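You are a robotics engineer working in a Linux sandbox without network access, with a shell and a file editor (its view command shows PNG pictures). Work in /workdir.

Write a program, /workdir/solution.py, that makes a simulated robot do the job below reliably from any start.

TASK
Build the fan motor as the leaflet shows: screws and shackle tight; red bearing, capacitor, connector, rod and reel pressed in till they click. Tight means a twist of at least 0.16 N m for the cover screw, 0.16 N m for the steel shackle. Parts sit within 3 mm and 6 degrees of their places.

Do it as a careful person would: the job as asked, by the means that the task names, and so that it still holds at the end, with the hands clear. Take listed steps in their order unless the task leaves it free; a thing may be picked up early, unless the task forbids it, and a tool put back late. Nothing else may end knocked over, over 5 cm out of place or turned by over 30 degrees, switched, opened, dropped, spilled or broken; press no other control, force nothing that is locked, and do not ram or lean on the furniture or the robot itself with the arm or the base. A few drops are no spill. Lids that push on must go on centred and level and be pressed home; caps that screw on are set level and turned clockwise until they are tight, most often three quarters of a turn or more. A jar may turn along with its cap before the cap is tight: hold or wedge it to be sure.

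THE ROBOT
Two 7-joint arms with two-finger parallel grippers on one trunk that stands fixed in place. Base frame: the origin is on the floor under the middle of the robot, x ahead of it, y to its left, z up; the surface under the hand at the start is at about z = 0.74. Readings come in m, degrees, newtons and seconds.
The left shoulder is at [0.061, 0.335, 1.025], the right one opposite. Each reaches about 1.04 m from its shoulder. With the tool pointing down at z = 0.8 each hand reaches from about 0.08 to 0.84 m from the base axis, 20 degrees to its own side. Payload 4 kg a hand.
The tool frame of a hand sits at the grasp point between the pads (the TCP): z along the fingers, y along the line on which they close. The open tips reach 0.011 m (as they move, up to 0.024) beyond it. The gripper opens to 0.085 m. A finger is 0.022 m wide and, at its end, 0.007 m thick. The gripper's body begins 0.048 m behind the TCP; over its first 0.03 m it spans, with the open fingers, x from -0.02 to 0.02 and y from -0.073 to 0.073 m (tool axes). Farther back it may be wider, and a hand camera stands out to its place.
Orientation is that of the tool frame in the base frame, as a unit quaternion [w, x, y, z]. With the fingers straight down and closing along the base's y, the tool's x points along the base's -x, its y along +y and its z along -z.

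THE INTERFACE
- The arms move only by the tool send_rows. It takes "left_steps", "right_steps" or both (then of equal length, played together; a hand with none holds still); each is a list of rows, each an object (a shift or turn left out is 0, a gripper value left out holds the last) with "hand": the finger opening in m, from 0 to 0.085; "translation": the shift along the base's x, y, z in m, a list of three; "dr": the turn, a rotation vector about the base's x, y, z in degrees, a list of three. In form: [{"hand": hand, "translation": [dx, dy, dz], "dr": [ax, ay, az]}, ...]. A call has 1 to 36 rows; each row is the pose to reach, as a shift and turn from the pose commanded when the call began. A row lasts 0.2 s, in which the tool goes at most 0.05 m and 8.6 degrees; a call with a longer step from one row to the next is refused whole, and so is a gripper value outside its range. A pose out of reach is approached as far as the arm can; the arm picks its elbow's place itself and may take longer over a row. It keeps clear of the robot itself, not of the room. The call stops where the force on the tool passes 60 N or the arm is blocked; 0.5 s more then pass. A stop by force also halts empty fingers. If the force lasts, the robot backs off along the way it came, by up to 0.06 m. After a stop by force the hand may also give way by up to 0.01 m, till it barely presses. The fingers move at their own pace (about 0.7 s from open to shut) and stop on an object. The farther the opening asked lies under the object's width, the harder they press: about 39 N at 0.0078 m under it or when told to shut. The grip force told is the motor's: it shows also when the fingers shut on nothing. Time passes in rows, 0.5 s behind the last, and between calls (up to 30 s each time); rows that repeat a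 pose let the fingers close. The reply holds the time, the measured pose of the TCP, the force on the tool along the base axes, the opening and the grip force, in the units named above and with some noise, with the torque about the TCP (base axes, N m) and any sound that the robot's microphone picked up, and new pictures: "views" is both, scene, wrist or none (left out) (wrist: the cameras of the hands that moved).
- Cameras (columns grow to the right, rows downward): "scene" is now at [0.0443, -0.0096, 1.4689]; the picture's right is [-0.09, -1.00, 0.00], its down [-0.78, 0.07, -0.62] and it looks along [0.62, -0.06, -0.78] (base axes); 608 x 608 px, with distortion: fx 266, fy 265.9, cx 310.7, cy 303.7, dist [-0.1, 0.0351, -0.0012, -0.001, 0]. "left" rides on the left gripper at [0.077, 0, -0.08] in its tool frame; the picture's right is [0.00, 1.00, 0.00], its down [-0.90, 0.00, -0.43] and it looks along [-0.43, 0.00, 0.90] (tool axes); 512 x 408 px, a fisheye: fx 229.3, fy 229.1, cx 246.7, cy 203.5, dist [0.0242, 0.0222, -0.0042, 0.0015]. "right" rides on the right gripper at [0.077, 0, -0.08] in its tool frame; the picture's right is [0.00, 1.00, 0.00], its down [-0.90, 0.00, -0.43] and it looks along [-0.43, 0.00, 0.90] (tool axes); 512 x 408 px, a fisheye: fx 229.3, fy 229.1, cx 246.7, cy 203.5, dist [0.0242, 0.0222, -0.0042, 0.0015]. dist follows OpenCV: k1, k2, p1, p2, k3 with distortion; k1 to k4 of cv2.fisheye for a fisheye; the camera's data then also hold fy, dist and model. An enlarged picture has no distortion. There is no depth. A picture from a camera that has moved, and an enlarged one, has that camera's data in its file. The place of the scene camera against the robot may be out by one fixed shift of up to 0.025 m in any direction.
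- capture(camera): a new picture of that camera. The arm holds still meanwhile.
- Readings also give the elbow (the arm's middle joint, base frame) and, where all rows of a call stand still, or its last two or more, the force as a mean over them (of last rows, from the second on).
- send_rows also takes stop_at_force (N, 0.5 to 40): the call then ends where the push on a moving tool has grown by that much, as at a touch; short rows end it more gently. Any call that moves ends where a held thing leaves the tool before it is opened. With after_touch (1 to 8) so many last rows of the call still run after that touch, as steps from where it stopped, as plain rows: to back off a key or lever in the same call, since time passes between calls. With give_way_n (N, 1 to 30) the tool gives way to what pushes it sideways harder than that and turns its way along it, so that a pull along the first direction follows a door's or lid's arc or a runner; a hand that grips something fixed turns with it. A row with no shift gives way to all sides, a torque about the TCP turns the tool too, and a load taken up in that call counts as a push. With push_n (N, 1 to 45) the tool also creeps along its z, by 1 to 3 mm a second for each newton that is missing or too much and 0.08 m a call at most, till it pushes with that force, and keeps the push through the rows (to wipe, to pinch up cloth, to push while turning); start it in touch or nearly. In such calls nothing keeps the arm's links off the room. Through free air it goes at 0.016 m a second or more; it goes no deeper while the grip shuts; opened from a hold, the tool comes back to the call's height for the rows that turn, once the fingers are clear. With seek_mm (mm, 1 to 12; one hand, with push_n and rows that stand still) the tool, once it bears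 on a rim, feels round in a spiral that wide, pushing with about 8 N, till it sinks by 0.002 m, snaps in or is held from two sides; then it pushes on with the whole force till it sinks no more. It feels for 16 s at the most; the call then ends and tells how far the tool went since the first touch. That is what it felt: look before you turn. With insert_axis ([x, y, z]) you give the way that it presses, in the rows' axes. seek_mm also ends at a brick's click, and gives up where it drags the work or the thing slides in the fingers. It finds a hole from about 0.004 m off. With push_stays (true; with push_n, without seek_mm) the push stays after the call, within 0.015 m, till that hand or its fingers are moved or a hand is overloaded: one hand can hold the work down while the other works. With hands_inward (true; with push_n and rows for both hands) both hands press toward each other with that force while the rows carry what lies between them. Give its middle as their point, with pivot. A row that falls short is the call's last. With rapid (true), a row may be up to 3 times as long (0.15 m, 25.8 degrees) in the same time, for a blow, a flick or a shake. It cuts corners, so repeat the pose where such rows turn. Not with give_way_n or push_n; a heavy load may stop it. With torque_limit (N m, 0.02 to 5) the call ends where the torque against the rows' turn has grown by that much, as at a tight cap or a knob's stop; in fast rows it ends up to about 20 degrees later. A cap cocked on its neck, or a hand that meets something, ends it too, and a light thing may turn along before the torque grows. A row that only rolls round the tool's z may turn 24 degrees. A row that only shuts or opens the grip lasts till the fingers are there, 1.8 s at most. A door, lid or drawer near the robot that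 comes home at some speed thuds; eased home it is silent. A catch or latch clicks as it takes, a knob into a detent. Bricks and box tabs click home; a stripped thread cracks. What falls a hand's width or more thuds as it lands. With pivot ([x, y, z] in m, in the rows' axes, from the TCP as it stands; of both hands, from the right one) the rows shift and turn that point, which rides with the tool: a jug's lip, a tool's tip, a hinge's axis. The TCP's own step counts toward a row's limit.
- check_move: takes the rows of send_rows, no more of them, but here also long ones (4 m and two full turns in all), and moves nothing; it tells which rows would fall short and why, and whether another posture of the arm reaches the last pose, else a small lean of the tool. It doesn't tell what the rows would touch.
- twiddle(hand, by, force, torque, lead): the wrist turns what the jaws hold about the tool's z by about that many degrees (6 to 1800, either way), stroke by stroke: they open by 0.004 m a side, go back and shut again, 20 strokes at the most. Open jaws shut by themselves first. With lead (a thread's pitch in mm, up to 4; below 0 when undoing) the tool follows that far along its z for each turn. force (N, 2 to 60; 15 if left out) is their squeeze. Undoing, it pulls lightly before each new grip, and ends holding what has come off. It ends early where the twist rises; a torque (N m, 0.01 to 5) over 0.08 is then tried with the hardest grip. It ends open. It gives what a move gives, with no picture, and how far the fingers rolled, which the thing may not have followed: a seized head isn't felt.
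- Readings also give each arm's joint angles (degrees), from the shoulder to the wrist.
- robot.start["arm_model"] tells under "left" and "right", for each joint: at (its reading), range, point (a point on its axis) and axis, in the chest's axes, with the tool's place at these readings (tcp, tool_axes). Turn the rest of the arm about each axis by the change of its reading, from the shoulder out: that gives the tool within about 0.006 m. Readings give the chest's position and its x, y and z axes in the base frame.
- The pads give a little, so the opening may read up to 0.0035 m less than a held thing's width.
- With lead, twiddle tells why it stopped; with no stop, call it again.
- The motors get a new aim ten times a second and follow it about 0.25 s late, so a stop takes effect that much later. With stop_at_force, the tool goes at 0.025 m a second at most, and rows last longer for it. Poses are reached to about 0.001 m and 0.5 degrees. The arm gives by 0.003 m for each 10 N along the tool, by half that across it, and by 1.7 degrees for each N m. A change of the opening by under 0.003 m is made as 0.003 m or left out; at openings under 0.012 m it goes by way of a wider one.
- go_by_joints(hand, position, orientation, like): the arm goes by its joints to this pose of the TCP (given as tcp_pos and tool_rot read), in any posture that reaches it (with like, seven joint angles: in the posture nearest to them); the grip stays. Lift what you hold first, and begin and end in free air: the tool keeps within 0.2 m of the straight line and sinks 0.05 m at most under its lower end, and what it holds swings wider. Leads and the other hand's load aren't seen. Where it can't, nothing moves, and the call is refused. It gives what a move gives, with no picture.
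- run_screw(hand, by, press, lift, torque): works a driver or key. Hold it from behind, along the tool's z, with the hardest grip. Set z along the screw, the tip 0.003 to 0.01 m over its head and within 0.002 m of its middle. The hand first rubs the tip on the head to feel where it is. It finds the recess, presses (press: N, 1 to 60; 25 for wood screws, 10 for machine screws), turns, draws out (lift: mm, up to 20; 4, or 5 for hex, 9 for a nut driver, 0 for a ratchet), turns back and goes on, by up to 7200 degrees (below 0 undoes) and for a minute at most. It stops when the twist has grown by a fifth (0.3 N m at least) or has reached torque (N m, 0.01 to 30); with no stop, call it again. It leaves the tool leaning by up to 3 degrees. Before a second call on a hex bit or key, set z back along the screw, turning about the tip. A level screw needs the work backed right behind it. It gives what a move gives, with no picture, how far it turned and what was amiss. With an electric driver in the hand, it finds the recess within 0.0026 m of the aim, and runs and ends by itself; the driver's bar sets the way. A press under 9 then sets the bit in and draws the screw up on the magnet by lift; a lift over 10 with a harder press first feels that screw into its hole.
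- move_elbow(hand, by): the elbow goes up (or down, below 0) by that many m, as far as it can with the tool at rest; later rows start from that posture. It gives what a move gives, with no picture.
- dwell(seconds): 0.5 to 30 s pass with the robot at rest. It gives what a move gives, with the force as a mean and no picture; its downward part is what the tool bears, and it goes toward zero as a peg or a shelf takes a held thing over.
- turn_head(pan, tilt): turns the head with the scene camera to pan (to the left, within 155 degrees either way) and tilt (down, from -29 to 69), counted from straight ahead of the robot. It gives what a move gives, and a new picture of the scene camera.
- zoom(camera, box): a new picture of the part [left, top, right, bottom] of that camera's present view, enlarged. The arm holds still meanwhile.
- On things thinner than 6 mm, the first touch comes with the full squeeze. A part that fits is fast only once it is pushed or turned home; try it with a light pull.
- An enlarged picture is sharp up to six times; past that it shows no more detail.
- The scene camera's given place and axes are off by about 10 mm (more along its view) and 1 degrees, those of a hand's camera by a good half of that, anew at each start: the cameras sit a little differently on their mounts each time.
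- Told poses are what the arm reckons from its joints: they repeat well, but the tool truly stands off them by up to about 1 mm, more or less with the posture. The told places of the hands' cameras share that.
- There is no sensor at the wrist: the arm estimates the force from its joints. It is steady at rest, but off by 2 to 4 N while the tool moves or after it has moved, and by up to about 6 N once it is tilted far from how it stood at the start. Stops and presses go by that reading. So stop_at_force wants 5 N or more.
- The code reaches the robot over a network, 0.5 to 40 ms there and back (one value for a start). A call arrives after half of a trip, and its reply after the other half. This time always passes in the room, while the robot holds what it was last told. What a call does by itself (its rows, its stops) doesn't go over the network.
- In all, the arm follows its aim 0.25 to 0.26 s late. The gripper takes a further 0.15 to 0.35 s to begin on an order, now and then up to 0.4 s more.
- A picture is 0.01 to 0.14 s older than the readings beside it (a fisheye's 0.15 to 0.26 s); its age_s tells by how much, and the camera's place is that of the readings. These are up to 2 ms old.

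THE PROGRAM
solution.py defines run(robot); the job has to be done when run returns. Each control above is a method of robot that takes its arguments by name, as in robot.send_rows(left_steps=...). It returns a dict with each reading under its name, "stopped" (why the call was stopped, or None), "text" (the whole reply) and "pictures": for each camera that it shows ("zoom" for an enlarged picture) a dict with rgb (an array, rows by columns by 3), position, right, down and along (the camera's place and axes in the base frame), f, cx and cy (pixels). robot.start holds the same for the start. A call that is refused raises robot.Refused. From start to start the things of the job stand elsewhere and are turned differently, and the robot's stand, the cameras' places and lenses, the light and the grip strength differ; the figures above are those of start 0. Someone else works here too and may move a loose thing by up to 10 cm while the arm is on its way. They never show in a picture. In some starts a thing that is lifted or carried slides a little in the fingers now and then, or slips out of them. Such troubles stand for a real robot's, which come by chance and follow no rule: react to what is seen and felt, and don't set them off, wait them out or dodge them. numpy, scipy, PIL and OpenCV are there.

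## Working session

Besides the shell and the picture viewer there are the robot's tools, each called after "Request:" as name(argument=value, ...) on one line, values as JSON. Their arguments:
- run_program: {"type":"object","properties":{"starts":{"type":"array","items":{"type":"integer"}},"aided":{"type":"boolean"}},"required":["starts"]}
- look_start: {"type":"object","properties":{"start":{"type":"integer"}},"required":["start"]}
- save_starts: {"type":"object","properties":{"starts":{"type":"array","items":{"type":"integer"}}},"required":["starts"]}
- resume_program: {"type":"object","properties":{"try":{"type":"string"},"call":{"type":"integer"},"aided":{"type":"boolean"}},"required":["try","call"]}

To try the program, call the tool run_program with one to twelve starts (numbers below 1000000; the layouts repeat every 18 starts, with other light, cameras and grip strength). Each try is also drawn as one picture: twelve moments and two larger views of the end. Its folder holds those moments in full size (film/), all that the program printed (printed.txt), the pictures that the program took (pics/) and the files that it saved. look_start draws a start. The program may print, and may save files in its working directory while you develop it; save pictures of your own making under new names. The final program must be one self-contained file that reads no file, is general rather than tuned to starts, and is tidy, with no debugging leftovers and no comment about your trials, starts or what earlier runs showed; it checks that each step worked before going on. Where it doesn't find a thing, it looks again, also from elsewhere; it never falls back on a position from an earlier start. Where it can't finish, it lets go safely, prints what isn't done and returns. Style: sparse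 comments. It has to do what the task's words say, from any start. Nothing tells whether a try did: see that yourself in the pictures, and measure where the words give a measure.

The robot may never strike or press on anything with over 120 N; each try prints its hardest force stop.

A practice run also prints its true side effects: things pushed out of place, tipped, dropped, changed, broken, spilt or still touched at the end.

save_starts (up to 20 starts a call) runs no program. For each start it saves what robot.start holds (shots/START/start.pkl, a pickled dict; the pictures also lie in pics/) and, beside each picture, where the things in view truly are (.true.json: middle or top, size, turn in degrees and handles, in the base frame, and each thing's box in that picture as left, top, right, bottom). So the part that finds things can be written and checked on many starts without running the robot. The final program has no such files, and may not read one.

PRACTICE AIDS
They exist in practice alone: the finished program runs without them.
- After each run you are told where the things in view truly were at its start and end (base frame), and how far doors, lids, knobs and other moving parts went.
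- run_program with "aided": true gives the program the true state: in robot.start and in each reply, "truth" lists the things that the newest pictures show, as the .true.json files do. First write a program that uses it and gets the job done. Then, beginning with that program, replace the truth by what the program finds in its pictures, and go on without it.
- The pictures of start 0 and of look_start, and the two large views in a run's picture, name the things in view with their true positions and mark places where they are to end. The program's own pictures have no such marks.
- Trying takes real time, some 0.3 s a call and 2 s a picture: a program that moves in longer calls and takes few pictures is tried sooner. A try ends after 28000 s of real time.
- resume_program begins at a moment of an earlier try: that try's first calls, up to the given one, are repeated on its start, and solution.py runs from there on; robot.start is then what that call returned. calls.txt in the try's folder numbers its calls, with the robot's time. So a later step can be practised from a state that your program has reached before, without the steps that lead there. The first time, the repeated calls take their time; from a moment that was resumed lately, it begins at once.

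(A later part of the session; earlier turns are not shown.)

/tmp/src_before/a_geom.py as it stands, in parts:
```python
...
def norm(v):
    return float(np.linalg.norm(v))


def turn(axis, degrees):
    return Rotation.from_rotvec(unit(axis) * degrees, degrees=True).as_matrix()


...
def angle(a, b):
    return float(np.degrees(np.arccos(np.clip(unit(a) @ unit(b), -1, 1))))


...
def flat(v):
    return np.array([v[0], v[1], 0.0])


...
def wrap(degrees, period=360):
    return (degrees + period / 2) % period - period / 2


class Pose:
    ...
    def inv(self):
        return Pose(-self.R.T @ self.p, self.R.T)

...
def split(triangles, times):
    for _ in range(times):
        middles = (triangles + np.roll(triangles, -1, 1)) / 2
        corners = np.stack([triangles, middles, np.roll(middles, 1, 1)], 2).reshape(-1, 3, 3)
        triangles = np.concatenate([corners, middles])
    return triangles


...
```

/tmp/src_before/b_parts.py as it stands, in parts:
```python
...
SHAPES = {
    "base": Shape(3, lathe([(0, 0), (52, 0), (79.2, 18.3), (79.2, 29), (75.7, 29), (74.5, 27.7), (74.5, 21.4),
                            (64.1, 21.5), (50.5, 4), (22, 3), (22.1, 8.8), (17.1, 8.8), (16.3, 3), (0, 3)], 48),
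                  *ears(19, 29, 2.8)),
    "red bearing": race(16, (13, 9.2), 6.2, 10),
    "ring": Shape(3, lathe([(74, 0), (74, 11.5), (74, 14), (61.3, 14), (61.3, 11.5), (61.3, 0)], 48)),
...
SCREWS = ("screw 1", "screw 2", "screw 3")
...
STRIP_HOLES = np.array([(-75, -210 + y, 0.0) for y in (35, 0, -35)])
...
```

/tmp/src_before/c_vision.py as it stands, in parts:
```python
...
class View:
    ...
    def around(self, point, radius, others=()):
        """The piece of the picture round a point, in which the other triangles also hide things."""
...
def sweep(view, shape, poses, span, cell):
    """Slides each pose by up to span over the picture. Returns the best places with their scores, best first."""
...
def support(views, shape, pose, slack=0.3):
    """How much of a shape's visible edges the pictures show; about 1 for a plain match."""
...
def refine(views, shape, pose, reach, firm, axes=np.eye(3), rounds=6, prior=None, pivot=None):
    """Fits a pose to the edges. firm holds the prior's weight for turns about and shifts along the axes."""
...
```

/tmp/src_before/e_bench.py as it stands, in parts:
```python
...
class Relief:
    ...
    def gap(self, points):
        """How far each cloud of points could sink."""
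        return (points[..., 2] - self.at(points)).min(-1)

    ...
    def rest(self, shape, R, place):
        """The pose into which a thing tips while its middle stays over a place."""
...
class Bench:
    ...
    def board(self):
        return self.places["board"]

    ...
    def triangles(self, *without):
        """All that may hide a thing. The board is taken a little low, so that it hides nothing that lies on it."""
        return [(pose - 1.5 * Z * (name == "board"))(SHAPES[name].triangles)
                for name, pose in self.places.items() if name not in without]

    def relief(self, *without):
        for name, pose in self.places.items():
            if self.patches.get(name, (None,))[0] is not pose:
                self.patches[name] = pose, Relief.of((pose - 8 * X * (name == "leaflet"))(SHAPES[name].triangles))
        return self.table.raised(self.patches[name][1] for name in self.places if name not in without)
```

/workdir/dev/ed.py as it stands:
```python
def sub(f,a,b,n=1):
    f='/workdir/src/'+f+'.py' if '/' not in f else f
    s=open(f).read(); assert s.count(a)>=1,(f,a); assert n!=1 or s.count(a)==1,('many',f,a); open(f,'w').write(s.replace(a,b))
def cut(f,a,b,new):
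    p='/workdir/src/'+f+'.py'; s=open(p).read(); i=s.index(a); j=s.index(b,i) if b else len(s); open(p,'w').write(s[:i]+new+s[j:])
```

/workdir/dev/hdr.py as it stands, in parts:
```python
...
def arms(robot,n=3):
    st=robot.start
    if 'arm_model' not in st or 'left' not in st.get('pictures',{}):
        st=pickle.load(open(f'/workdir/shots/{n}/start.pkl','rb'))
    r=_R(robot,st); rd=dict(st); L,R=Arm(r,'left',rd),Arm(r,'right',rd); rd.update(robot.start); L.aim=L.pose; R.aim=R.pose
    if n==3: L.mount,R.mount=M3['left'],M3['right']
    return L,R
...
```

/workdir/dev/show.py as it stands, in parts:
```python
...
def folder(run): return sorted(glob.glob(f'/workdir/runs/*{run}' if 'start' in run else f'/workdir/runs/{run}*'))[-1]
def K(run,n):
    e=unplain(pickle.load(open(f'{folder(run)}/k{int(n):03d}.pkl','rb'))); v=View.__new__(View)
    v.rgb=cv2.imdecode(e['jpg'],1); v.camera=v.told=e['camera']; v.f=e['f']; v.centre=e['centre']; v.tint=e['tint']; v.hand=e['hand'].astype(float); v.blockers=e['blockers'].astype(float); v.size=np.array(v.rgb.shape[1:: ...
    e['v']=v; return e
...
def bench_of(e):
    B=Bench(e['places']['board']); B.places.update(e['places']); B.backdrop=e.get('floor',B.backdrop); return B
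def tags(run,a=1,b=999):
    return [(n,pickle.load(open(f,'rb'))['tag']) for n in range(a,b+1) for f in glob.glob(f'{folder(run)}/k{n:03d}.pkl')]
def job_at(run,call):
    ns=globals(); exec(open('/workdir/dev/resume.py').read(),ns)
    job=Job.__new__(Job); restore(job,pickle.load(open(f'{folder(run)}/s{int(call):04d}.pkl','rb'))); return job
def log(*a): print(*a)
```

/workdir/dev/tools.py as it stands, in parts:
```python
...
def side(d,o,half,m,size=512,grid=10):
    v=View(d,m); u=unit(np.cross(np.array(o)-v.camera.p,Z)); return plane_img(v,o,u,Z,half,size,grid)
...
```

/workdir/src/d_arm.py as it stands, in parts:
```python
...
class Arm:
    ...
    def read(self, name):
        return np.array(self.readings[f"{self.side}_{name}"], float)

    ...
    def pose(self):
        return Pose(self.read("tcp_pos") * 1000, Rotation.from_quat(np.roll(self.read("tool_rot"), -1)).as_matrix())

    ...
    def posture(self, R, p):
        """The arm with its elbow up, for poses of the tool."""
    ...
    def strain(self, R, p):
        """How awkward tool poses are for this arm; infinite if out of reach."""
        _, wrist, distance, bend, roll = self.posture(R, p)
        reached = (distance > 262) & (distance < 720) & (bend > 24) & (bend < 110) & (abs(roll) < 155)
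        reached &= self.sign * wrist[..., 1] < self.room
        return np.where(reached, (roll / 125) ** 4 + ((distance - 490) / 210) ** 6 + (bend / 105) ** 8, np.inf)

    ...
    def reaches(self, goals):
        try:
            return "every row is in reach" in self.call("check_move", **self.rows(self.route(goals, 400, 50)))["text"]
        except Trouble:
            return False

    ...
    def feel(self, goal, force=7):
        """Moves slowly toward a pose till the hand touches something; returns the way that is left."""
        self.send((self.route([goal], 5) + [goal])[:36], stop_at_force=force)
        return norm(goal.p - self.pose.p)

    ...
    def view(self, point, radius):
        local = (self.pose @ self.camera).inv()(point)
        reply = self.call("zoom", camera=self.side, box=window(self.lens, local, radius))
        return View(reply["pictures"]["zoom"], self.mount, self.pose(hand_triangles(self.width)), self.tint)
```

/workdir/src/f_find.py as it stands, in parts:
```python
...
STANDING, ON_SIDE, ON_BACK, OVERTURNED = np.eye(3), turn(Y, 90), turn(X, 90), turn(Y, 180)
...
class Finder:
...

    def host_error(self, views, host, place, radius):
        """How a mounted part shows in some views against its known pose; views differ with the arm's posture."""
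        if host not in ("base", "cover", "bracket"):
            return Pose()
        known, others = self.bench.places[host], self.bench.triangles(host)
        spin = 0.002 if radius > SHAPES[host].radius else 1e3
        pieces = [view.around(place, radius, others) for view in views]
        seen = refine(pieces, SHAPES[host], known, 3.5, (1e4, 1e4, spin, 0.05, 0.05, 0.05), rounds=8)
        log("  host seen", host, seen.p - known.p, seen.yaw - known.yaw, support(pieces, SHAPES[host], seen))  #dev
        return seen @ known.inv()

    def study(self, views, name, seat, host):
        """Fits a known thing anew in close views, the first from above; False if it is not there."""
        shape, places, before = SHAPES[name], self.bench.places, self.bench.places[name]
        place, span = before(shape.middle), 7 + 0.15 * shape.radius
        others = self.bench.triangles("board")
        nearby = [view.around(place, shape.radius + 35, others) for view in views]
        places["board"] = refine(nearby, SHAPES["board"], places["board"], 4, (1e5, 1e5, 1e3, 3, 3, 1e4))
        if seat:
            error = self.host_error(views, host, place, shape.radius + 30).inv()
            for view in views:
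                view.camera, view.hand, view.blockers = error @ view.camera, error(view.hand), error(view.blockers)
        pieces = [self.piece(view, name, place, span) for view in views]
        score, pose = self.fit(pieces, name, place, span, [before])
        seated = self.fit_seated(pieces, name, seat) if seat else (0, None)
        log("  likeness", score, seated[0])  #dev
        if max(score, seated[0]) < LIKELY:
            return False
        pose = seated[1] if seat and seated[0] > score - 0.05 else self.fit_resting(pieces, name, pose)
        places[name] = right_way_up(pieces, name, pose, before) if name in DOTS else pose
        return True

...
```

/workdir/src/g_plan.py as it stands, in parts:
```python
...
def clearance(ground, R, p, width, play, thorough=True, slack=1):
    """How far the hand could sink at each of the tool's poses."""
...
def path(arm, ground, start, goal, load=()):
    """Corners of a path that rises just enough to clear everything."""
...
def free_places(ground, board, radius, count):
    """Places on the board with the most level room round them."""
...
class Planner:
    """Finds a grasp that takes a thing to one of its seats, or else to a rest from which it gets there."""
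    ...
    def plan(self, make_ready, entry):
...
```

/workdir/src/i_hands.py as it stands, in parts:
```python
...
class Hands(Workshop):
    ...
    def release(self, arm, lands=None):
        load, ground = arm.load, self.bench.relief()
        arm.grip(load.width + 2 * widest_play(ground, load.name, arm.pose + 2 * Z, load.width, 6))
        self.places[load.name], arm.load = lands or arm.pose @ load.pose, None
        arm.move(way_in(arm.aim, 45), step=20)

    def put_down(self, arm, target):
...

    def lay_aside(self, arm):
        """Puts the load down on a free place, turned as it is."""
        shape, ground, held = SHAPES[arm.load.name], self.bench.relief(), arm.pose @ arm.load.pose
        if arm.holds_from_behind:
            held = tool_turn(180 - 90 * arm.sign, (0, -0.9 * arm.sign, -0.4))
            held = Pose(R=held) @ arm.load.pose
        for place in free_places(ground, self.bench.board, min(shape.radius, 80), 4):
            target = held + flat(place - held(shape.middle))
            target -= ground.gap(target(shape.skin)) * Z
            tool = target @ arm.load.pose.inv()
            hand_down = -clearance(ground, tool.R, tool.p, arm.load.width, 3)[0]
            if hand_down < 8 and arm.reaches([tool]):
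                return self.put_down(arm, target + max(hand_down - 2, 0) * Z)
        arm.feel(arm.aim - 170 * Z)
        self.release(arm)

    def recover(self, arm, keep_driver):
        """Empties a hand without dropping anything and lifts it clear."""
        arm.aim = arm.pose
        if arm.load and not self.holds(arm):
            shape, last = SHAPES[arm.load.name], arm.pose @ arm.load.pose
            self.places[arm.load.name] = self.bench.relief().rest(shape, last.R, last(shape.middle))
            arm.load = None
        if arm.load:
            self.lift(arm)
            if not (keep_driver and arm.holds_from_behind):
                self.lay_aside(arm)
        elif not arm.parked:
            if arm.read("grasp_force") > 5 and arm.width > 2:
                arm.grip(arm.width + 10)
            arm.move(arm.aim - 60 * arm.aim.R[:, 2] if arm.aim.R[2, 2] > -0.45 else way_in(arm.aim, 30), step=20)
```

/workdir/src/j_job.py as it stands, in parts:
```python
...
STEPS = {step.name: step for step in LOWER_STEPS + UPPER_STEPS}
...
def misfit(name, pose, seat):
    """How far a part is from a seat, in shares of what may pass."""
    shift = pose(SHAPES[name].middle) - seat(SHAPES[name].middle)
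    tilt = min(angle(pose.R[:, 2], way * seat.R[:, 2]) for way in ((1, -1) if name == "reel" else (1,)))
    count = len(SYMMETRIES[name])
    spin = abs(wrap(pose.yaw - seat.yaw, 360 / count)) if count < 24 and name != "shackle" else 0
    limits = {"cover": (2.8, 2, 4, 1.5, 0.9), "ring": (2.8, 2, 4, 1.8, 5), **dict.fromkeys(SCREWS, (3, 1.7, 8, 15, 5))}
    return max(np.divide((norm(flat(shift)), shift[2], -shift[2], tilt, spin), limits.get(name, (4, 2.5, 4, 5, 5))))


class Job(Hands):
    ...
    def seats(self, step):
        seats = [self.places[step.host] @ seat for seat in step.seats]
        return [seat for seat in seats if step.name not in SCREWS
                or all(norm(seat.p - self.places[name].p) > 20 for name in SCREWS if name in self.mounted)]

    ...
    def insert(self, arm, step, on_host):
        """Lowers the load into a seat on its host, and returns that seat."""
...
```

```bash
cd /workdir; cat > /tmp/p5.py <<'E'
import sys; sys.path.insert(0,'/workdir/dev')
from show import *
Arm.reaches=lambda self,goals: True
for run,c,name in [('032_start14',409,'screw 2'),('032_start8',933,'screw 3'),('032_start4',576,'screw 2')]:
    c=min(int(f[-8:-4]) for f in glob.glob(folder(run)+'/s[0-9]*.pkl') if int(f[-8:-4])>=c)
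    job=job_at(run,c); st=STEPS[name]; S=SHAPES[name]; g=job.bench.relief(name); pl=free_places(g,job.bench.board,9,4)
    starts=[('head',g.rest(S,OVERTURNED,pl[0])),('lie',g.rest(S,turn(Z,40)@ON_SIDE,pl[1])),('lie2',g.rest(S,turn(Z,200)@ON_SIDE,pl[0])),('strip',Pose(job.bench.board(STRIP_HOLES[0])))]
    for lab,q in starts:
        for n in SCREWS:
            if n not in job.mounted and n!=name: job.places.pop(n,None)
        job.places[name]=q; out=[]
        for k in range(5):
            P=Planner(job.arms,job.bench,name,job.seats(st),st.drop,job.arms[1]); p=P.plan(lambda a:0,7)
            if p.target is None: out.append('ROUGH'); break
            a,b=p.start@p.grasp,p.target@p.grasp
            out.append('%s w%.0f lean %.0f>%.0f tilt>%.0f'%(p.arm.side[0],p.width,angle(a.R[:,2],-Z),angle(b.R[:,2],-Z),p.target.tilt))
            if p.final: out.append('room %.1f'%clearance(job.bench.relief(name),b.R,b.p,9,2)[0]); break
            job.places[name]=p.target
        print(run,lab,out)
E
OMP_NUM_THREADS=1 python3 /tmp/p5.py
```

```text
032_start14 head ['ROUGH']
032_start14 lie ['r w16 lean 0>0 tilt>80', 'l w9 lean 55>25 tilt>0', 'room 0.1']
032_start14 lie2 ['r w16 lean 0>0 tilt>80', 'l w9 lean 55>25 tilt>0', 'room 0.1']
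032_start14 strip ['r w9 lean 15>15 tilt>0', 'room 3.8']
032_start8 head ['ROUGH']
032_start8 lie ['r w9 lean 15>15 tilt>80', 'r w9 lean 55>25 tilt>0', 'room 0.1']
032_start8 lie2 ['r w9 lean 0>0 tilt>80', 'r w9 lean 55>25 tilt>0', 'room 0.1']
032_start8 strip ['r w9 lean 0>0 tilt>0', 'room 1.5']
032_start4 head ['ROUGH']
032_start4 lie ['r w16 lean 0>0 tilt>80', 'r w9 lean 55>25 tilt>0', 'room 0.6']
032_start4 lie2 ['r w9 lean 0>0 tilt>80', 'r w9 lean 55>25 tilt>0', 'room 0.6']
032_start4 strip ['r w9 lean 20>20 tilt>0', 'room -0.3']
```

```bash
cd /workdir; grep -h "plan screw" runs/032_start*/log.txt | grep True | python3 -c "
import sys,re,numpy as np
for l in sys.stdin:
    v=[np.array(x.split(),float) for x in re.findall(r'\[(.*?)\]',l)]
    print('%.0f>%.0f'%tuple(np.degrees(np.arctan2(np.hypot(*x[:2]),-x[2])) for x in v[1:3]),end='  ')
"; echo; grep -h -E "grip screw|did not close|left the fingers" runs/032_start*/log.txt | cut -d' ' -f4- | awk '{ if ($1=="TROUBLE") printf "FAIL "; else printf "%s/%s ",$4,$5 }'
```

```text
53>26  53>26  58>22  0>0  60>18  0>0  0>0  0>0  13>8  6>6  53>26  0>0  0>0  40>40  8>13  22>22  6>6  53>26  6>0  52>26  8>11  16>26  13>11  19>18  37>37  53>26  36>26  53>26  19>22  53>24  33>18  53>24  0>0  0>0  13>13  
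8.80/9.00 8.80/9.00 16.00/16.30 8.80/9.00 8.80/9.00 8.80/9.00 8.80/9.00 8.80/9.00 16.50/16.30 8.80/9.00 8.80/9.00 8.80/9.00 8.70/9.00 8.70/9.00 8.70/9.00 8.70/9.00 8.70/9.00 8.70/9.00 FAIL 8.80/9.00 9.20/9.00 21.60/9.00 FAIL 21.60/9.00 FAIL 8.80/9.00 16.50/16.30 8.80/9.00 8.80/9.00 9.20/9.00 8.80/9.00 0.00/9.00 FAIL 9.20/9.00 8.80/9.00 9.20/9.00 8.80/9.00 4.00/16.30 FAIL 16.80/16.30 16.30/16.30 8.80/9.00 9.10/9.00 0.00/9.00 FAIL 8.80/9.00 8.80/9.00 9.00/9.00 16.40/16.30 9.00/9.00 9.00/9.00 16.40/16.30 9.00/9.00 9.00/9.00 9.00/9.00 9.00/9.00 
```

```bash
cd /workdir; cat > /tmp/e3.py <<'E'
import sys; sys.path.insert(0,'/workdir/dev')
from ed import *
cut('i_hands','    def lay_aside(','    def recover(','''    def lay_aside(self, arm):
        """Puts the load down on a free place; what would stand on end is leant over."""
        load, ground, options = arm.load, self.bench.relief(), []
        shape = SHAPES[load.name]
        on_end = arm.holds_from_behind or load.name in SCREWS and (arm.pose @ load.pose).tilt > 150
        places = free_places(ground, self.bench.board, min(shape.radius, 80), 3)
        for place, yaw, lean in itertools.product(places, range(-180, 180, 30), (-60, 60) if on_end else (0,)):
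            target = Pose(R=turn(Z, yaw) @ arm.pose.R @ turn(Y, lean) @ load.pose.R)
            target += place - target(shape.middle)
            target -= ground.gap(target(shape.skin)) * Z
            tool = target @ load.pose.inv()
            hand_down = max(-clearance(ground, tool.R, tool.p, load.width, 3)[0], 0)
            options.append((arm.strain(tool.R, tool.p) + abs(yaw) / 60 + hand_down, target + hand_down * Z))
        for cost, target in sorted(options, key=lambda option: option[0])[:5]:
            if cost < 25 and arm.reaches([target @ load.pose.inv()]):
                return self.put_down(arm, target)
        arm.feel(arm.aim - 170 * Z)
        self.release(arm)

''')
E
python3 /tmp/e3.py; cat >> dev/devlog.py <<'E'
_START=int((os.getcwd().rsplit('start',1)+['x'])[1]) if os.getcwd().rsplit('start',1)[-1].isdigit() else -1
_CAP=globals().get('_CAP',80*60)
class _Late(BaseException): pass
_log_call2=log_call
def log_call(arm,name,arguments,reply):
    _log_call2(arm,name,arguments,reply)
    if time.time()-_T0>_CAP: raise _Late()
_run=run
def run(robot):
    log('cwd',os.getcwd(),sorted(robot.start.keys())[:3])
    try: _run(robot)
    except _Late: log('LATE'); print('LATE')
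    except Exception: log(traceback.format_exc()); print(traceback.format_exc())
    log('END real',time.time()-_T0,'cpu',time.process_time()); print('END sim',_STATE['t'],'real',round(time.time()-_T0))
E
cat > /tmp/t1.py <<'E'
import sys; sys.path.insert(0,'/workdir/dev')
from show import *
import re
for run in sys.argv[1:]:
  T=tags(run,1,260); L=open(folder(run)+'/log.txt').read().splitlines()
  S=[n for n,t in T if t=='study']
  for n in S:
    if n+1 not in S: continue
    a,b=K(run,n),K(run,n+1)
    if a['name']!=b['name'] or norm(a['before'].p-b['before'].p)>0 or a['name']=='driver': continue
    name=a['name']; B=bench_of(a); B.places[name]=a['before']; st=STEPS[name]
    B.backdrop=job_at(run,sorted(glob.glob(folder(run)+'/s0*.pkl'))[0][-8:-4]).bench.backdrop
    seat=min((B.places[st.host]@s for s in st.seats),key=lambda s:norm(s.p-a['before'].p))
    if norm(seat(SHAPES[name].middle)-a['before'](SHAPES[name].middle))>10 or n>175 and 'start7' in run: continue
    out=[]; log=lambda *x: out.append(x)
    ok=Finder(B).study([a['v'],b['v']],name,seat,st.host); q=B.places[name]; m=SHAPES[name].middle
    tl=[l for l in L if ' study ' in l and f' k{n-1} ' in l]; tr=re.search(r'T t(\S+) y(\S+) z(\S+)',tl[0]).groups() if tl and ' T ' in tl[0] else ''
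    np.set_printoptions(precision=1)
    print(run[4:],n,name,ok,*[o[2] for o in out if 'host' in o[0]],'like %.2f %.2f'%out[-1][1:],'d',q(m)-seat(m),'t%.1f y%.1f'%(q.tilt,wrap(q.yaw-seat.yaw,120)),'mis %.2f'%misfit(name,q,seat),tr)
E
OMP_NUM_THREADS=1 python3 /tmp/t1.py 032_start7 032_start2 032_start3 032_start10 2>&1 | cut -c1-150
```

```text
Traceback (most recent call last):
  File "/tmp/t1.py", line 16, in <module>
    ok=Finder(B).study([a['v'],b['v']],name,seat,st.host); q=B.places[name]; m=SHAPES[name].middle
  File "/workdir/src/f_find.py", line 208, in study
    error = self.host_error(views, host, place, shape.radius + 30).inv()
            ~~~~~~~~~~~~~~~^^^^^^^^^^^^^^^^^^^^^^^^^^^^^^^^^^^^^^^
  File "/workdir/src/f_find.py", line 197, in host_error
    log("  host seen", host, seen.p - known.p, seen.yaw - known.yaw, support(pieces, SHAPES[host], seen))  #dev
    ^^^
NameError: name 'log' is not defined
```

```bash
cd /workdir; sed -i 's/out=\[\]; log=lambda \*x: out.append(x)/out=[]; import tools; tools.log=lambda *x: out.append(x)/' /tmp/t1.py; OMP_NUM_THREADS=1 python3 /tmp/t1.py 032_start7 032_start2 032_start3 032_start10 2>&1 | cut -c1-150
```

```text
start7 29 red bearing True [ 1.1 -0.1  0.1] like 0.83 0.63 d [0. 0. 0.] t0.0 y-14.5 mis 0.01 ('0', '-90.0', '756')
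start7 37 ring True [-0.6 -0.1 -0.4] like 0.70 0.82 d [ 0.2  0.2 -1.7] t0.5 y-2.8 mis 0.43 ('0', '-7.0', '774')
start7 45 stator True [-0.4 -0.6  0.2] like 0.65 0.70 d [ 0.  -0.2  0.6] t0.2 y4.2 mis 0.23 ('0', '168.0', '757')
start7 54 spacer True like 0.54 0.58 d [ 0.3 -1.   1.1] t5.6 y3.7 mis 1.11 ('0', '-168.0', '792')
start7 61 spacer True like 0.52 0.47 d [-0.1 -0.3  0.7] t1.4 y2.9 mis 0.28 ('0', '-142.0', '792')
start7 70 blue bearing True like 0.58 0.55 d [ 0.1 -0.4  0.3] t4.4 y-0.0 mis 0.87 ('0', '15.0', '800')
start2 29 red bearing True [ 0.2 -1.2  0.1] like 0.86 0.74 d [0.3 0.2 0.1] t3.7 y45.8 mis 0.74 ('0', '-90.0', '756')
start2 37 ring True [ 0.8 -0.7  0.1] like 0.71 0.81 d [ 0.1  0.4 -1.1] t0.4 y-6.1 mis 0.28 ('0', '-90.0', '774')
start2 45 stator True [1.4 0.1 0.3] like 0.65 0.70 d [ 0.3 -0.5  0.1] t0.2 y0.5 mis 0.14 ('0', '-95.0', '757')
start2 97 spacer True like 0.50 0.47 d [-0.2 -0.3  0.4] t0.7 y3.6 mis 0.16 ('0', '175.0', '792')
start2 106 blue bearing True like 0.64 0.60 d [ 0.3 -0.3 -0. ] t0.4 y-0.6 mis 0.11 ('0', '-59.0', '800')
start2 114 cover True [-2.7  1.6 -4.8] like 0.77 0.93 d [ 2.8 -1.7  4.6] t0.3 y-0.4 mis 2.28 ('0', '-90.0', '781')
start2 121 cover True [-3.7  0.3 -5.8] like 0.89 0.93 d [ 3.6 -0.6  6. ] t0.4 y-1.3 mis 2.99 ('0', '-91.0', '781')
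start2 128 cover True [-2.4  1.7 -3.3] like 0.70 0.89 d [ 2.3 -1.8  3.1] t0.4 y0.5 mis 1.57 ('0', '-90.0', '781')
start2 135 cover True [-2.6  1.9 -4.9] like 0.80 0.93 d [ 3.4 -1.8  4.9] t0.4 y0.4 mis 2.43 ('0', '-90.0', '781')
start2 142 cover True [-2.   1.2 -0.8] like 0.89 0.79 d [ 2.5 -2.6  1. ] t0.1 y0.6 mis 1.27 ('0', '-90.0', '781')
start2 149 cover True [-2.8  1.1 -5.1] like 0.84 0.81 d [ 2.3 -0.7  3.9] t0.2 y-0.0 mis 1.97 ('0', '-90.0', '781')
start2 156 cover True [-2.3  2.1 -4. ] like 0.75 0.81 d [ 2.3 -1.   3.2] t0.2 y0.0 mis 1.60 ('0', '-90.0', '781')
start2 163 cover True [-2.9  1.2 -3.4] like 0.74 0.87 d [ 2.  -0.4  3.7] t0.3 y0.2 mis 1.84 ('0', '-90.0', '781')
start3 29 red bearing True [-0.2  0.9 -0.3] like 0.86 0.72 d [ 0.1 -0.1 -0.5] t1.8 y-27.7 mis 0.36 ('0', '-90.0', '756')
start3 37 ring True [-0.2 -0.2 -0.2] like 0.68 0.78 d [ 1.1 -0.  -0.7] t1.0 y-0.7 mis 0.54 ('0', '-107.0', '774')
start3 49 stator True [-0.2 -0.2 -0. ] like 0.69 0.72 d [ 0.5 -0.2  0. ] t0.1 y3.8 mis 0.14 ('0', '-91.0', '757')
start3 58 spacer True like 0.50 0.49 d [ 0.2  0.  -0.1] t0.8 y0.1 mis 0.17 ('0', '7.0', '792')
start3 67 blue bearing True like 0.60 0.60 d [0.5 0.2 0.7] t0.4 y2.5 mis 0.30 ('0', '-88.0', '800')
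start3 75 cover True [ 0.2 -0.7  1. ] like 0.85 0.91 d [ 0.7  1.1 -0.8] t0.1 y-1.2 mis 1.30 ('0', '-90.0', '781')
start3 82 cover True [-1.7 -0.9 -2.9] like 0.69 0.96 d [1.4 1.3 2.9] t0.3 y-0.5 mis 1.43 ('0', '-90.0', '781')
start3 89 cover True [ 0.2 -1.2 -0.1] like 0.90 0.93 d [ 0.1  1.6 -0.2] t0.2 y-0.9 mis 1.04 ('0', '-90.0', '781')
start3 96 cover True [ 0.1 -1.1  0.9] like 0.84 0.90 d [ 0.5  1.9 -0.9] t0.1 y-1.2 mis 1.29 ('0', '-90.0', '781')
start3 106 screw 1 True [-0.5  0.3  1.1] like 0.52 0.34 d [-0.7 -3.6  0. ] t0.0 y1.5 mis 1.20 ('21', '-38.0', '779')
start3 114 screw 1 True [ 0.3 -0.8  0.1] like 0.66 0.56 d [ 1.8 -0.3 -0. ] t0.0 y57.2 mis 0.60 ('0', '-49.0', '778')
start3 118 screw 1 True [ 0.4 -0.9 -0.8] like 0.64 0.61 d [ 1.9  1.1 -1.6] t3.5 y-0.3 mis 0.73 ('0', '-49.0', '778')
start3 122 screw 1 True [ 1.2 -1.2  3.6] like 0.65 0.58 d [ 0.1 -0.4 -0. ] t0.0 y-11.7 mis 0.16 ('0', '-49.0', '778')
start3 130 screw 1 True [ 0.9 -0.6  2.6] like 0.69 0.58 d [ 0.1 -0.3  0. ] t0.0 y-3.9 mis 0.12 ('0', '-51.0', '778')
start3 149 screw 2 True [ 1.  -1.7 -0.7] like 0.54 0.18 d [ 0.8 -2.3  0.1] t24.0 y-31.1 mis 1.60 ('20', '-93.0', '776')
start3 156 screw 2 True [-2.2  1.9 -0.4] like 0.45 0.20 d [ 2.  -6.   1.1] t70.0 y38.5 mis 4.66 ('54', '-90.0', '779')
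start3 160 screw 2 True [ 0.7 -0.   5.2] like 0.40 0.19 d [-0.1 -3.4 -1.8] t59.8 y57.7 mis 3.99 ('54', '-90.0', '779')
start3 164 screw 2 True [ 0.6 -0.   4. ] like 0.40 0.19 d [ 0.1 -3.7  1.1] t84.0 y47.4 mis 5.60 ('54', '-90.0', '779')
start3 178 screw 2 True [2.1 0.2 5. ] like 0.47 0.18 d [ 2.9 -1.4  0.1] t24.0 y41.7 mis 1.60 ('0', '144.0', '778')
start3 193 screw 2 True [ 2.3 -0.2 -1.1] like 0.57 0.10 d [-0.7 -6.6  0.1] t9.3 y38.0 mis 2.21 ('0', '35.0', '778')
start3 195 screw 2 True [ 1.9 -0.2  0.8] like 0.62 0.24 d [ 0.  -6.3  0.1] t2.4 y-40.1 mis 2.11 ('0', '35.0', '778')
start3 197 screw 2 True [ 1.9 -0.   0.3] like 0.62 0.11 d [ 0.4 -7.3 -0. ] t13.5 y-33.5 mis 2.42 ('0', '35.0', '778')
start3 205 screw 2 True [2.2 0.2 0.6] like 0.64 0.52 d [-0.2 -3.2  0. ] t0.0 y-2.0 mis 1.08 ('0', '17.0', '778')
start10 29 red bearing True [ 0.4 -0.2 -0.1] like 0.85 0.86 d [-0. -0.  0.] t0.3 y-0.8 mis 0.07 ('0', '-43.0', '756')
start10 37 ring True [ 0.4 -1.1 -0.4] like 0.67 0.74 d [-0.1  0.1 -1.4] t1.0 y-1.2 mis 0.57 ('0', '-179.0', '774')
start10 45 stator True [ 0.2 -0.2 -0.2] like 0.69 0.68 d [-0.   0.5  0.2] t0.1 y-2.6 mis 0.12 ('0', '-92.0', '757')
start10 54 spacer True like 0.49 0.53 d [-0.4 -0.3  1.2] t4.0 y-1.3 mis 0.81 ('0', '-92.0', '792')
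start10 70 blue bearing True like 0.59 0.70 d [ 0.4 -0.3  0.8] t0.8 y6.1 mis 0.31 ('0', '-27.0', '800')
start10 78 cover True [-0.1 -1.   0.2] like 0.88 0.86 d [ 0.8  1.3 -0.2] t0.2 y-1.2 mis 1.30 ('0', '-90.0', '781')
start10 85 cover True [-0.  -0.8  0.6] like 0.82 0.89 d [ 0.9  1.6 -0.3] t0.1 y-1.2 mis 1.38 ('0', '-90.0', '781')
start10 104 screw 1 True [-0.6  0.6 -1.2] like 0.45 0.49 d [ 0.  -0.8  0.2] t3.0 y4.6 mis 0.26 ('0', '-143.0', '778')
start10 113 screw 2 True [ 0.3 -0.2 -0.5] like 0.63 0.54 d [-0.4 -0.2  0. ] t0.0 y1.8 mis 0.15 ('0', '-107.0', '778')
start10 129 screw 3 True [ 0.5 -0.2  1. ] like 0.68 0.64 d [-0.5 -0.5 -0.2] t2.6 y-0.8 mis 0.24 ('0', '77.0', '778')
```

```bash
cd /workdir; cat > /tmp/e4.py <<'E'
import sys; sys.path.insert(0,'/workdir/dev')
from ed import *
cut('f_find','    def host_error(','    def study(self','''    def host_error(self, views, host, place, radius):
        """How far a mounted part shows off its known pose; views differ with the arm's posture."""
        shape, known, others = SHAPES[host], self.bench.places[host], self.bench.triangles(host)
        pieces = [view.around(place, radius, others) for view in views]
        starts = [known] + [pose for _, pose in sweep(pieces[0], shape, [known], 7, 0.5)]
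        fits = [refine(pieces, shape, start, 2, (1e4, 1e4, 1e3, 0.05, 0.05, 100)) for start in starts]
        seen = max(fits, key=lambda pose: support(pieces, shape, pose))
        log("  host seen", host, seen.p - known.p, support(pieces, shape, seen))  #dev
        return seen @ known.inv()

''')
sub('f_find','''        if seat:
            error''','''        if seat and host in ("cover", "bracket"):
            error''')
sub('j_job','''    limits = {"cover": (2.8, 2, 4, 1.5, 0.9), "ring": (2.8, 2, 4, 1.8, 5), **dict.fromkeys(SCREWS, (3, 1.7, 8, 15, 5))}
    return max(np.divide((norm(flat(shift)), shift[2], -shift[2], tilt, spin), limits.get(name, (4, 2.5, 4, 5, 5))))
''','''    limits = {"cover": (3.8, 2, 4, 1.5, 0.9), "ring": (3.2, 2, 4, 1.8, 5), **dict.fromkeys(SCREWS, (3, 1.7, 8, 15, 5))}
    limits = limits.get(name, (4, 2.5, 4, 9 if SHAPES[name].radius < 25 else 5, 5))
    return max(np.divide((norm(flat(shift)), shift[2], -shift[2], tilt, spin), limits))
''')
E
python3 /tmp/e4.py; sed -i "s/    out=\[\]; import/    if not name.startswith(('cover','screw')): continue\n    out=[]; import/" /tmp/t1.py; OMP_NUM_THREADS=1 python3 /tmp/t1.py 032_start2 032_start3 032_start8 032_start0 2>&1 | cut -c1-150;  OMP_NUM_THREADS=1 python3 dev/show.py 6 260 032_start3 178 179 193 194 205 206
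```

```text
start2 114 cover True like 0.92 0.93 d [ 0.1 -0.3 -0.3] t0.1 y-0.3 mis 0.39 ('0', '-90.0', '781')
start2 121 cover True like 0.91 0.94 d [-0.1 -0.3  0.2] t0.3 y-1.4 mis 1.56 ('0', '-91.0', '781')
start2 128 cover True like 0.93 0.89 d [-0.1 -0.3 -0.2] t0.1 y-0.0 mis 0.08 ('0', '-90.0', '781')
start2 135 cover True like 0.94 0.93 d [ 0.8 -0.  -0.1] t0.2 y0.2 mis 0.22 ('0', '-90.0', '781')
start2 142 cover True like 0.95 0.87 d [ 0.4 -1.4  0.1] t0.0 y-0.2 mis 0.40 ('0', '-90.0', '781')
start2 149 cover True like 0.94 0.91 d [ 0.6 -0.8  0.1] t0.1 y0.0 mis 0.26 ('0', '-90.0', '781')
start2 156 cover True like 0.95 0.88 d [ 0.8 -0.4 -0. ] t0.0 y-0.0 mis 0.25 ('0', '-90.0', '781')
start2 163 cover True like 0.92 0.87 d [-0.9  0.6  0.1] t0.0 y-0.2 mis 0.28 ('0', '-90.0', '781')
start3 75 cover True like 0.92 0.91 d [0.8 0.3 0.2] t0.2 y-0.2 mis 0.27 ('0', '-90.0', '781')
start3 82 cover True like 0.90 0.96 d [-0.3  0.4 -0.1] t0.3 y-0.2 mis 0.26 ('0', '-90.0', '781')
start3 89 cover True like 0.91 0.93 d [ 0.3  0.4 -0.3] t0.2 y-0.1 mis 0.14 ('0', '-90.0', '781')
start3 96 cover True like 0.92 0.90 d [0.6 0.9 0. ] t0.1 y0.0 mis 0.29 ('0', '-90.0', '781')
start3 106 screw 1 True [-1.1  0.   0. ] like 0.53 0.31 d [-0.1 -3.3 -0. ] t0.0 y2.5 mis 1.11 ('21', '-38.0', '779')
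start3 114 screw 1 True [ 0.3 -0.8  0. ] like 0.65 0.60 d [ 1.8 -0.3 -0. ] t0.0 y57.4 mis 0.60 ('0', '-49.0', '778')
start3 118 screw 1 True [ 0.5 -1.2 -0. ] like 0.65 0.64 d [ 1.9  0.1 -0.7] t2.7 y2.4 mis 0.64 ('0', '-49.0', '778')
start3 122 screw 1 True [ 0.6 -3.5  0. ] like 0.69 0.54 d [ 0.6  1.6 -0. ] t0.0 y-8.7 mis 0.56 ('0', '-49.0', '778')
start3 130 screw 1 True [ 0.7 -1.5  0. ] like 0.69 0.60 d [0.2 0.3 0. ] t0.0 y-3.5 mis 0.13 ('0', '-51.0', '778')
start3 149 screw 2 True [ 1.2 -1.7 -0. ] like 0.54 0.19 d [ 1.8 -3.7  0.3] t6.5 y-32.8 mis 1.36 ('20', '-93.0', '776')
start3 156 screw 2 True [-2.3  2.  -0. ] like 0.45 0.21 d [ 2.  -6.1  0.9] t69.7 y-58.2 mis 4.64 ('54', '-90.0', '779')
start3 160 screw 2 True [-1.6  2.4  0. ] like 0.42 0.17 d [ 2.3 -6.1 -1.6] t42.0 y58.0 mis 2.80 ('54', '-90.0', '779')
start3 164 screw 2 True [-1.5  2.6 -0. ] like 0.43 0.17 d [ 1.2 -6.1  1. ] t75.2 y50.4 mis 5.01 ('54', '-90.0', '779')
start3 178 screw 2 True [ 3.3 -2.9  0. ] like 0.56 0.49 d [ 1.8 -0.4  0. ] t0.0 y0.3 mis 0.62 ('0', '144.0', '778')
start3 193 screw 2 True [ 2.4  0.1 -0. ] like 0.57 0.11 d [-0.6 -6.8  0.2] t7.9 y39.1 mis 2.26 ('0', '35.0', '778')
start3 195 screw 2 True [ 1.9 -0.5  0. ] like 0.63 0.12 d [ 0.2 -7.  -0. ] t13.5 y-40.4 mis 2.34 ('0', '35.0', '778')
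start3 197 screw 2 True [ 1.9 -0.1  0. ] like 0.63 0.11 d [ 0.3 -7.2 -0. ] t13.5 y-35.4 mis 2.42 ('0', '35.0', '778')
start3 205 screw 2 True [2.2 0.4 0. ] like 0.64 0.13 d [-0.2 -3.5  0. ] t0.0 y-2.0 mis 1.16 ('0', '17.0', '778')
start8 105 cover True like 0.83 0.80 d [0.1 2.  0.8] t0.2 y0.2 mis 0.52 ('0', '-90.0', '781')
start8 112 cover True like 0.86 0.84 d [0.2 1.2 0.1] t0.0 y0.4 mis 0.43 ('0', '-89.0', '781')
start8 119 cover True like 0.88 0.84 d [-0.1  1.1 -0.2] t0.3 y0.1 mis 0.30 ('0', '-90.0', '781')
start8 126 cover True like 0.86 0.83 d [-0.   1.2 -0.2] t0.1 y0.1 mis 0.32 ('0', '-89.0', '781')
start8 152 screw 1 True [ 0.3 -0.5  0. ] like 0.54 0.33 d [ 1.6 -5.1  3.3] t48.4 y-54.2 mis 3.23 ('40', '155.0', '777')
start8 175 screw 1 True [-1.7  2.2  0. ] like 0.62 0.60 d [-0.1  0.9  0.7] t1.6 y0.2 mis 0.44 ('0', '77.0', '778')
start8 182 screw 1 True [ 0.1 -0.   0. ] like 0.67 0.60 d [0.4 1.1 0. ] t0.0 y-59.0 mis 0.38 ('0', '74.0', '778')
start8 200 screw 2 True [-0.8  0.5  0. ] like 0.68 0.54 d [ 1.2 -0.8  0. ] t0.0 y2.7 mis 0.48 ('0', '-108.0', '778')
start8 220 screw 3 False [-0.6  1.9 -0. ] like 0.20 0.30 d [-3.2  6.1  6.6] t30.0 y-53.8 mis 3.89 ('0', '74.0', '778')
start8 222 screw 3 False [-0.4  3.2  0. ] like 0.24 0.21 d [-3.3  6.1  6.6] t29.9 y48.3 mis 3.90 ('0', '74.0', '778')
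start8 224 screw 3 False [-0.8  2.8 -0. ] like 0.25 0.20 d [-0.6  3.9  0. ] t0.0 y-2.6 mis 1.33 ('0', '74.0', '778')
start8 226 screw 3 False [-1.7  2.3 -0. ] like 0.18 0.22 d [-1.7  2.9  0. ] t0.0 y-4.1 mis 1.11 ('0', '74.0', '778')
start8 228 screw 3 False [-1.6  2.6 -0. ] like 0.27 0.19 d [-2.1  2.1  0. ] t0.0 y-4.1 mis 0.98 ('0', '74.0', '778')
start8 230 screw 3 False [-1.5  2.9  0. ] like 0.19 0.19 d [-1.9  3.4  0. ] t0.0 y4.1 mis 1.29 ('0', '74.0', '778')
start8 232 screw 3 False [-1.2  2.8 -0. ] like 0.23 0.19 d [-1.5  1.7  0.1] t24.0 y-21.5 mis 1.60 ('0', '74.0', '778')
start0 71 cover True like 0.88 0.88 d [0.3 1.2 0.1] t0.3 y-0.1 mis 0.32 ('0', '-90.0', '781')
start0 78 cover True like 0.85 0.86 d [0.3 0.6 0.1] t0.5 y-0.2 mis 0.31 ('0', '-89.0', '781')
start0 95 screw 1 True [ 0.4 -0.6 -0. ] like 0.62 0.57 d [-0.4  0.9  0.2] t1.0 y-1.1 mis 0.32 ('0', '-72.0', '778')
start0 131 screw 2 True [-0.5 -0.7  0. ] like 0.71 0.49 d [0.6 1.7 0. ] t0.0 y0.6 mis 0.60 ('0', '-12.0', '778')
start0 160 screw 3 True [ 0.4  0.5 -0. ] like 0.67 0.54 d [-0.2  1.9  0. ] t0.0 y-56.1 mis 0.65 ('0', '-38.0', '778')
start0 167 screw 3 True [ 0.2 -0.3  0. ] like 0.70 0.59 d [-1.1  0.6  0. ] t0.0 y-0.2 mis 0.42 ('0', '-43.0', '778')
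```

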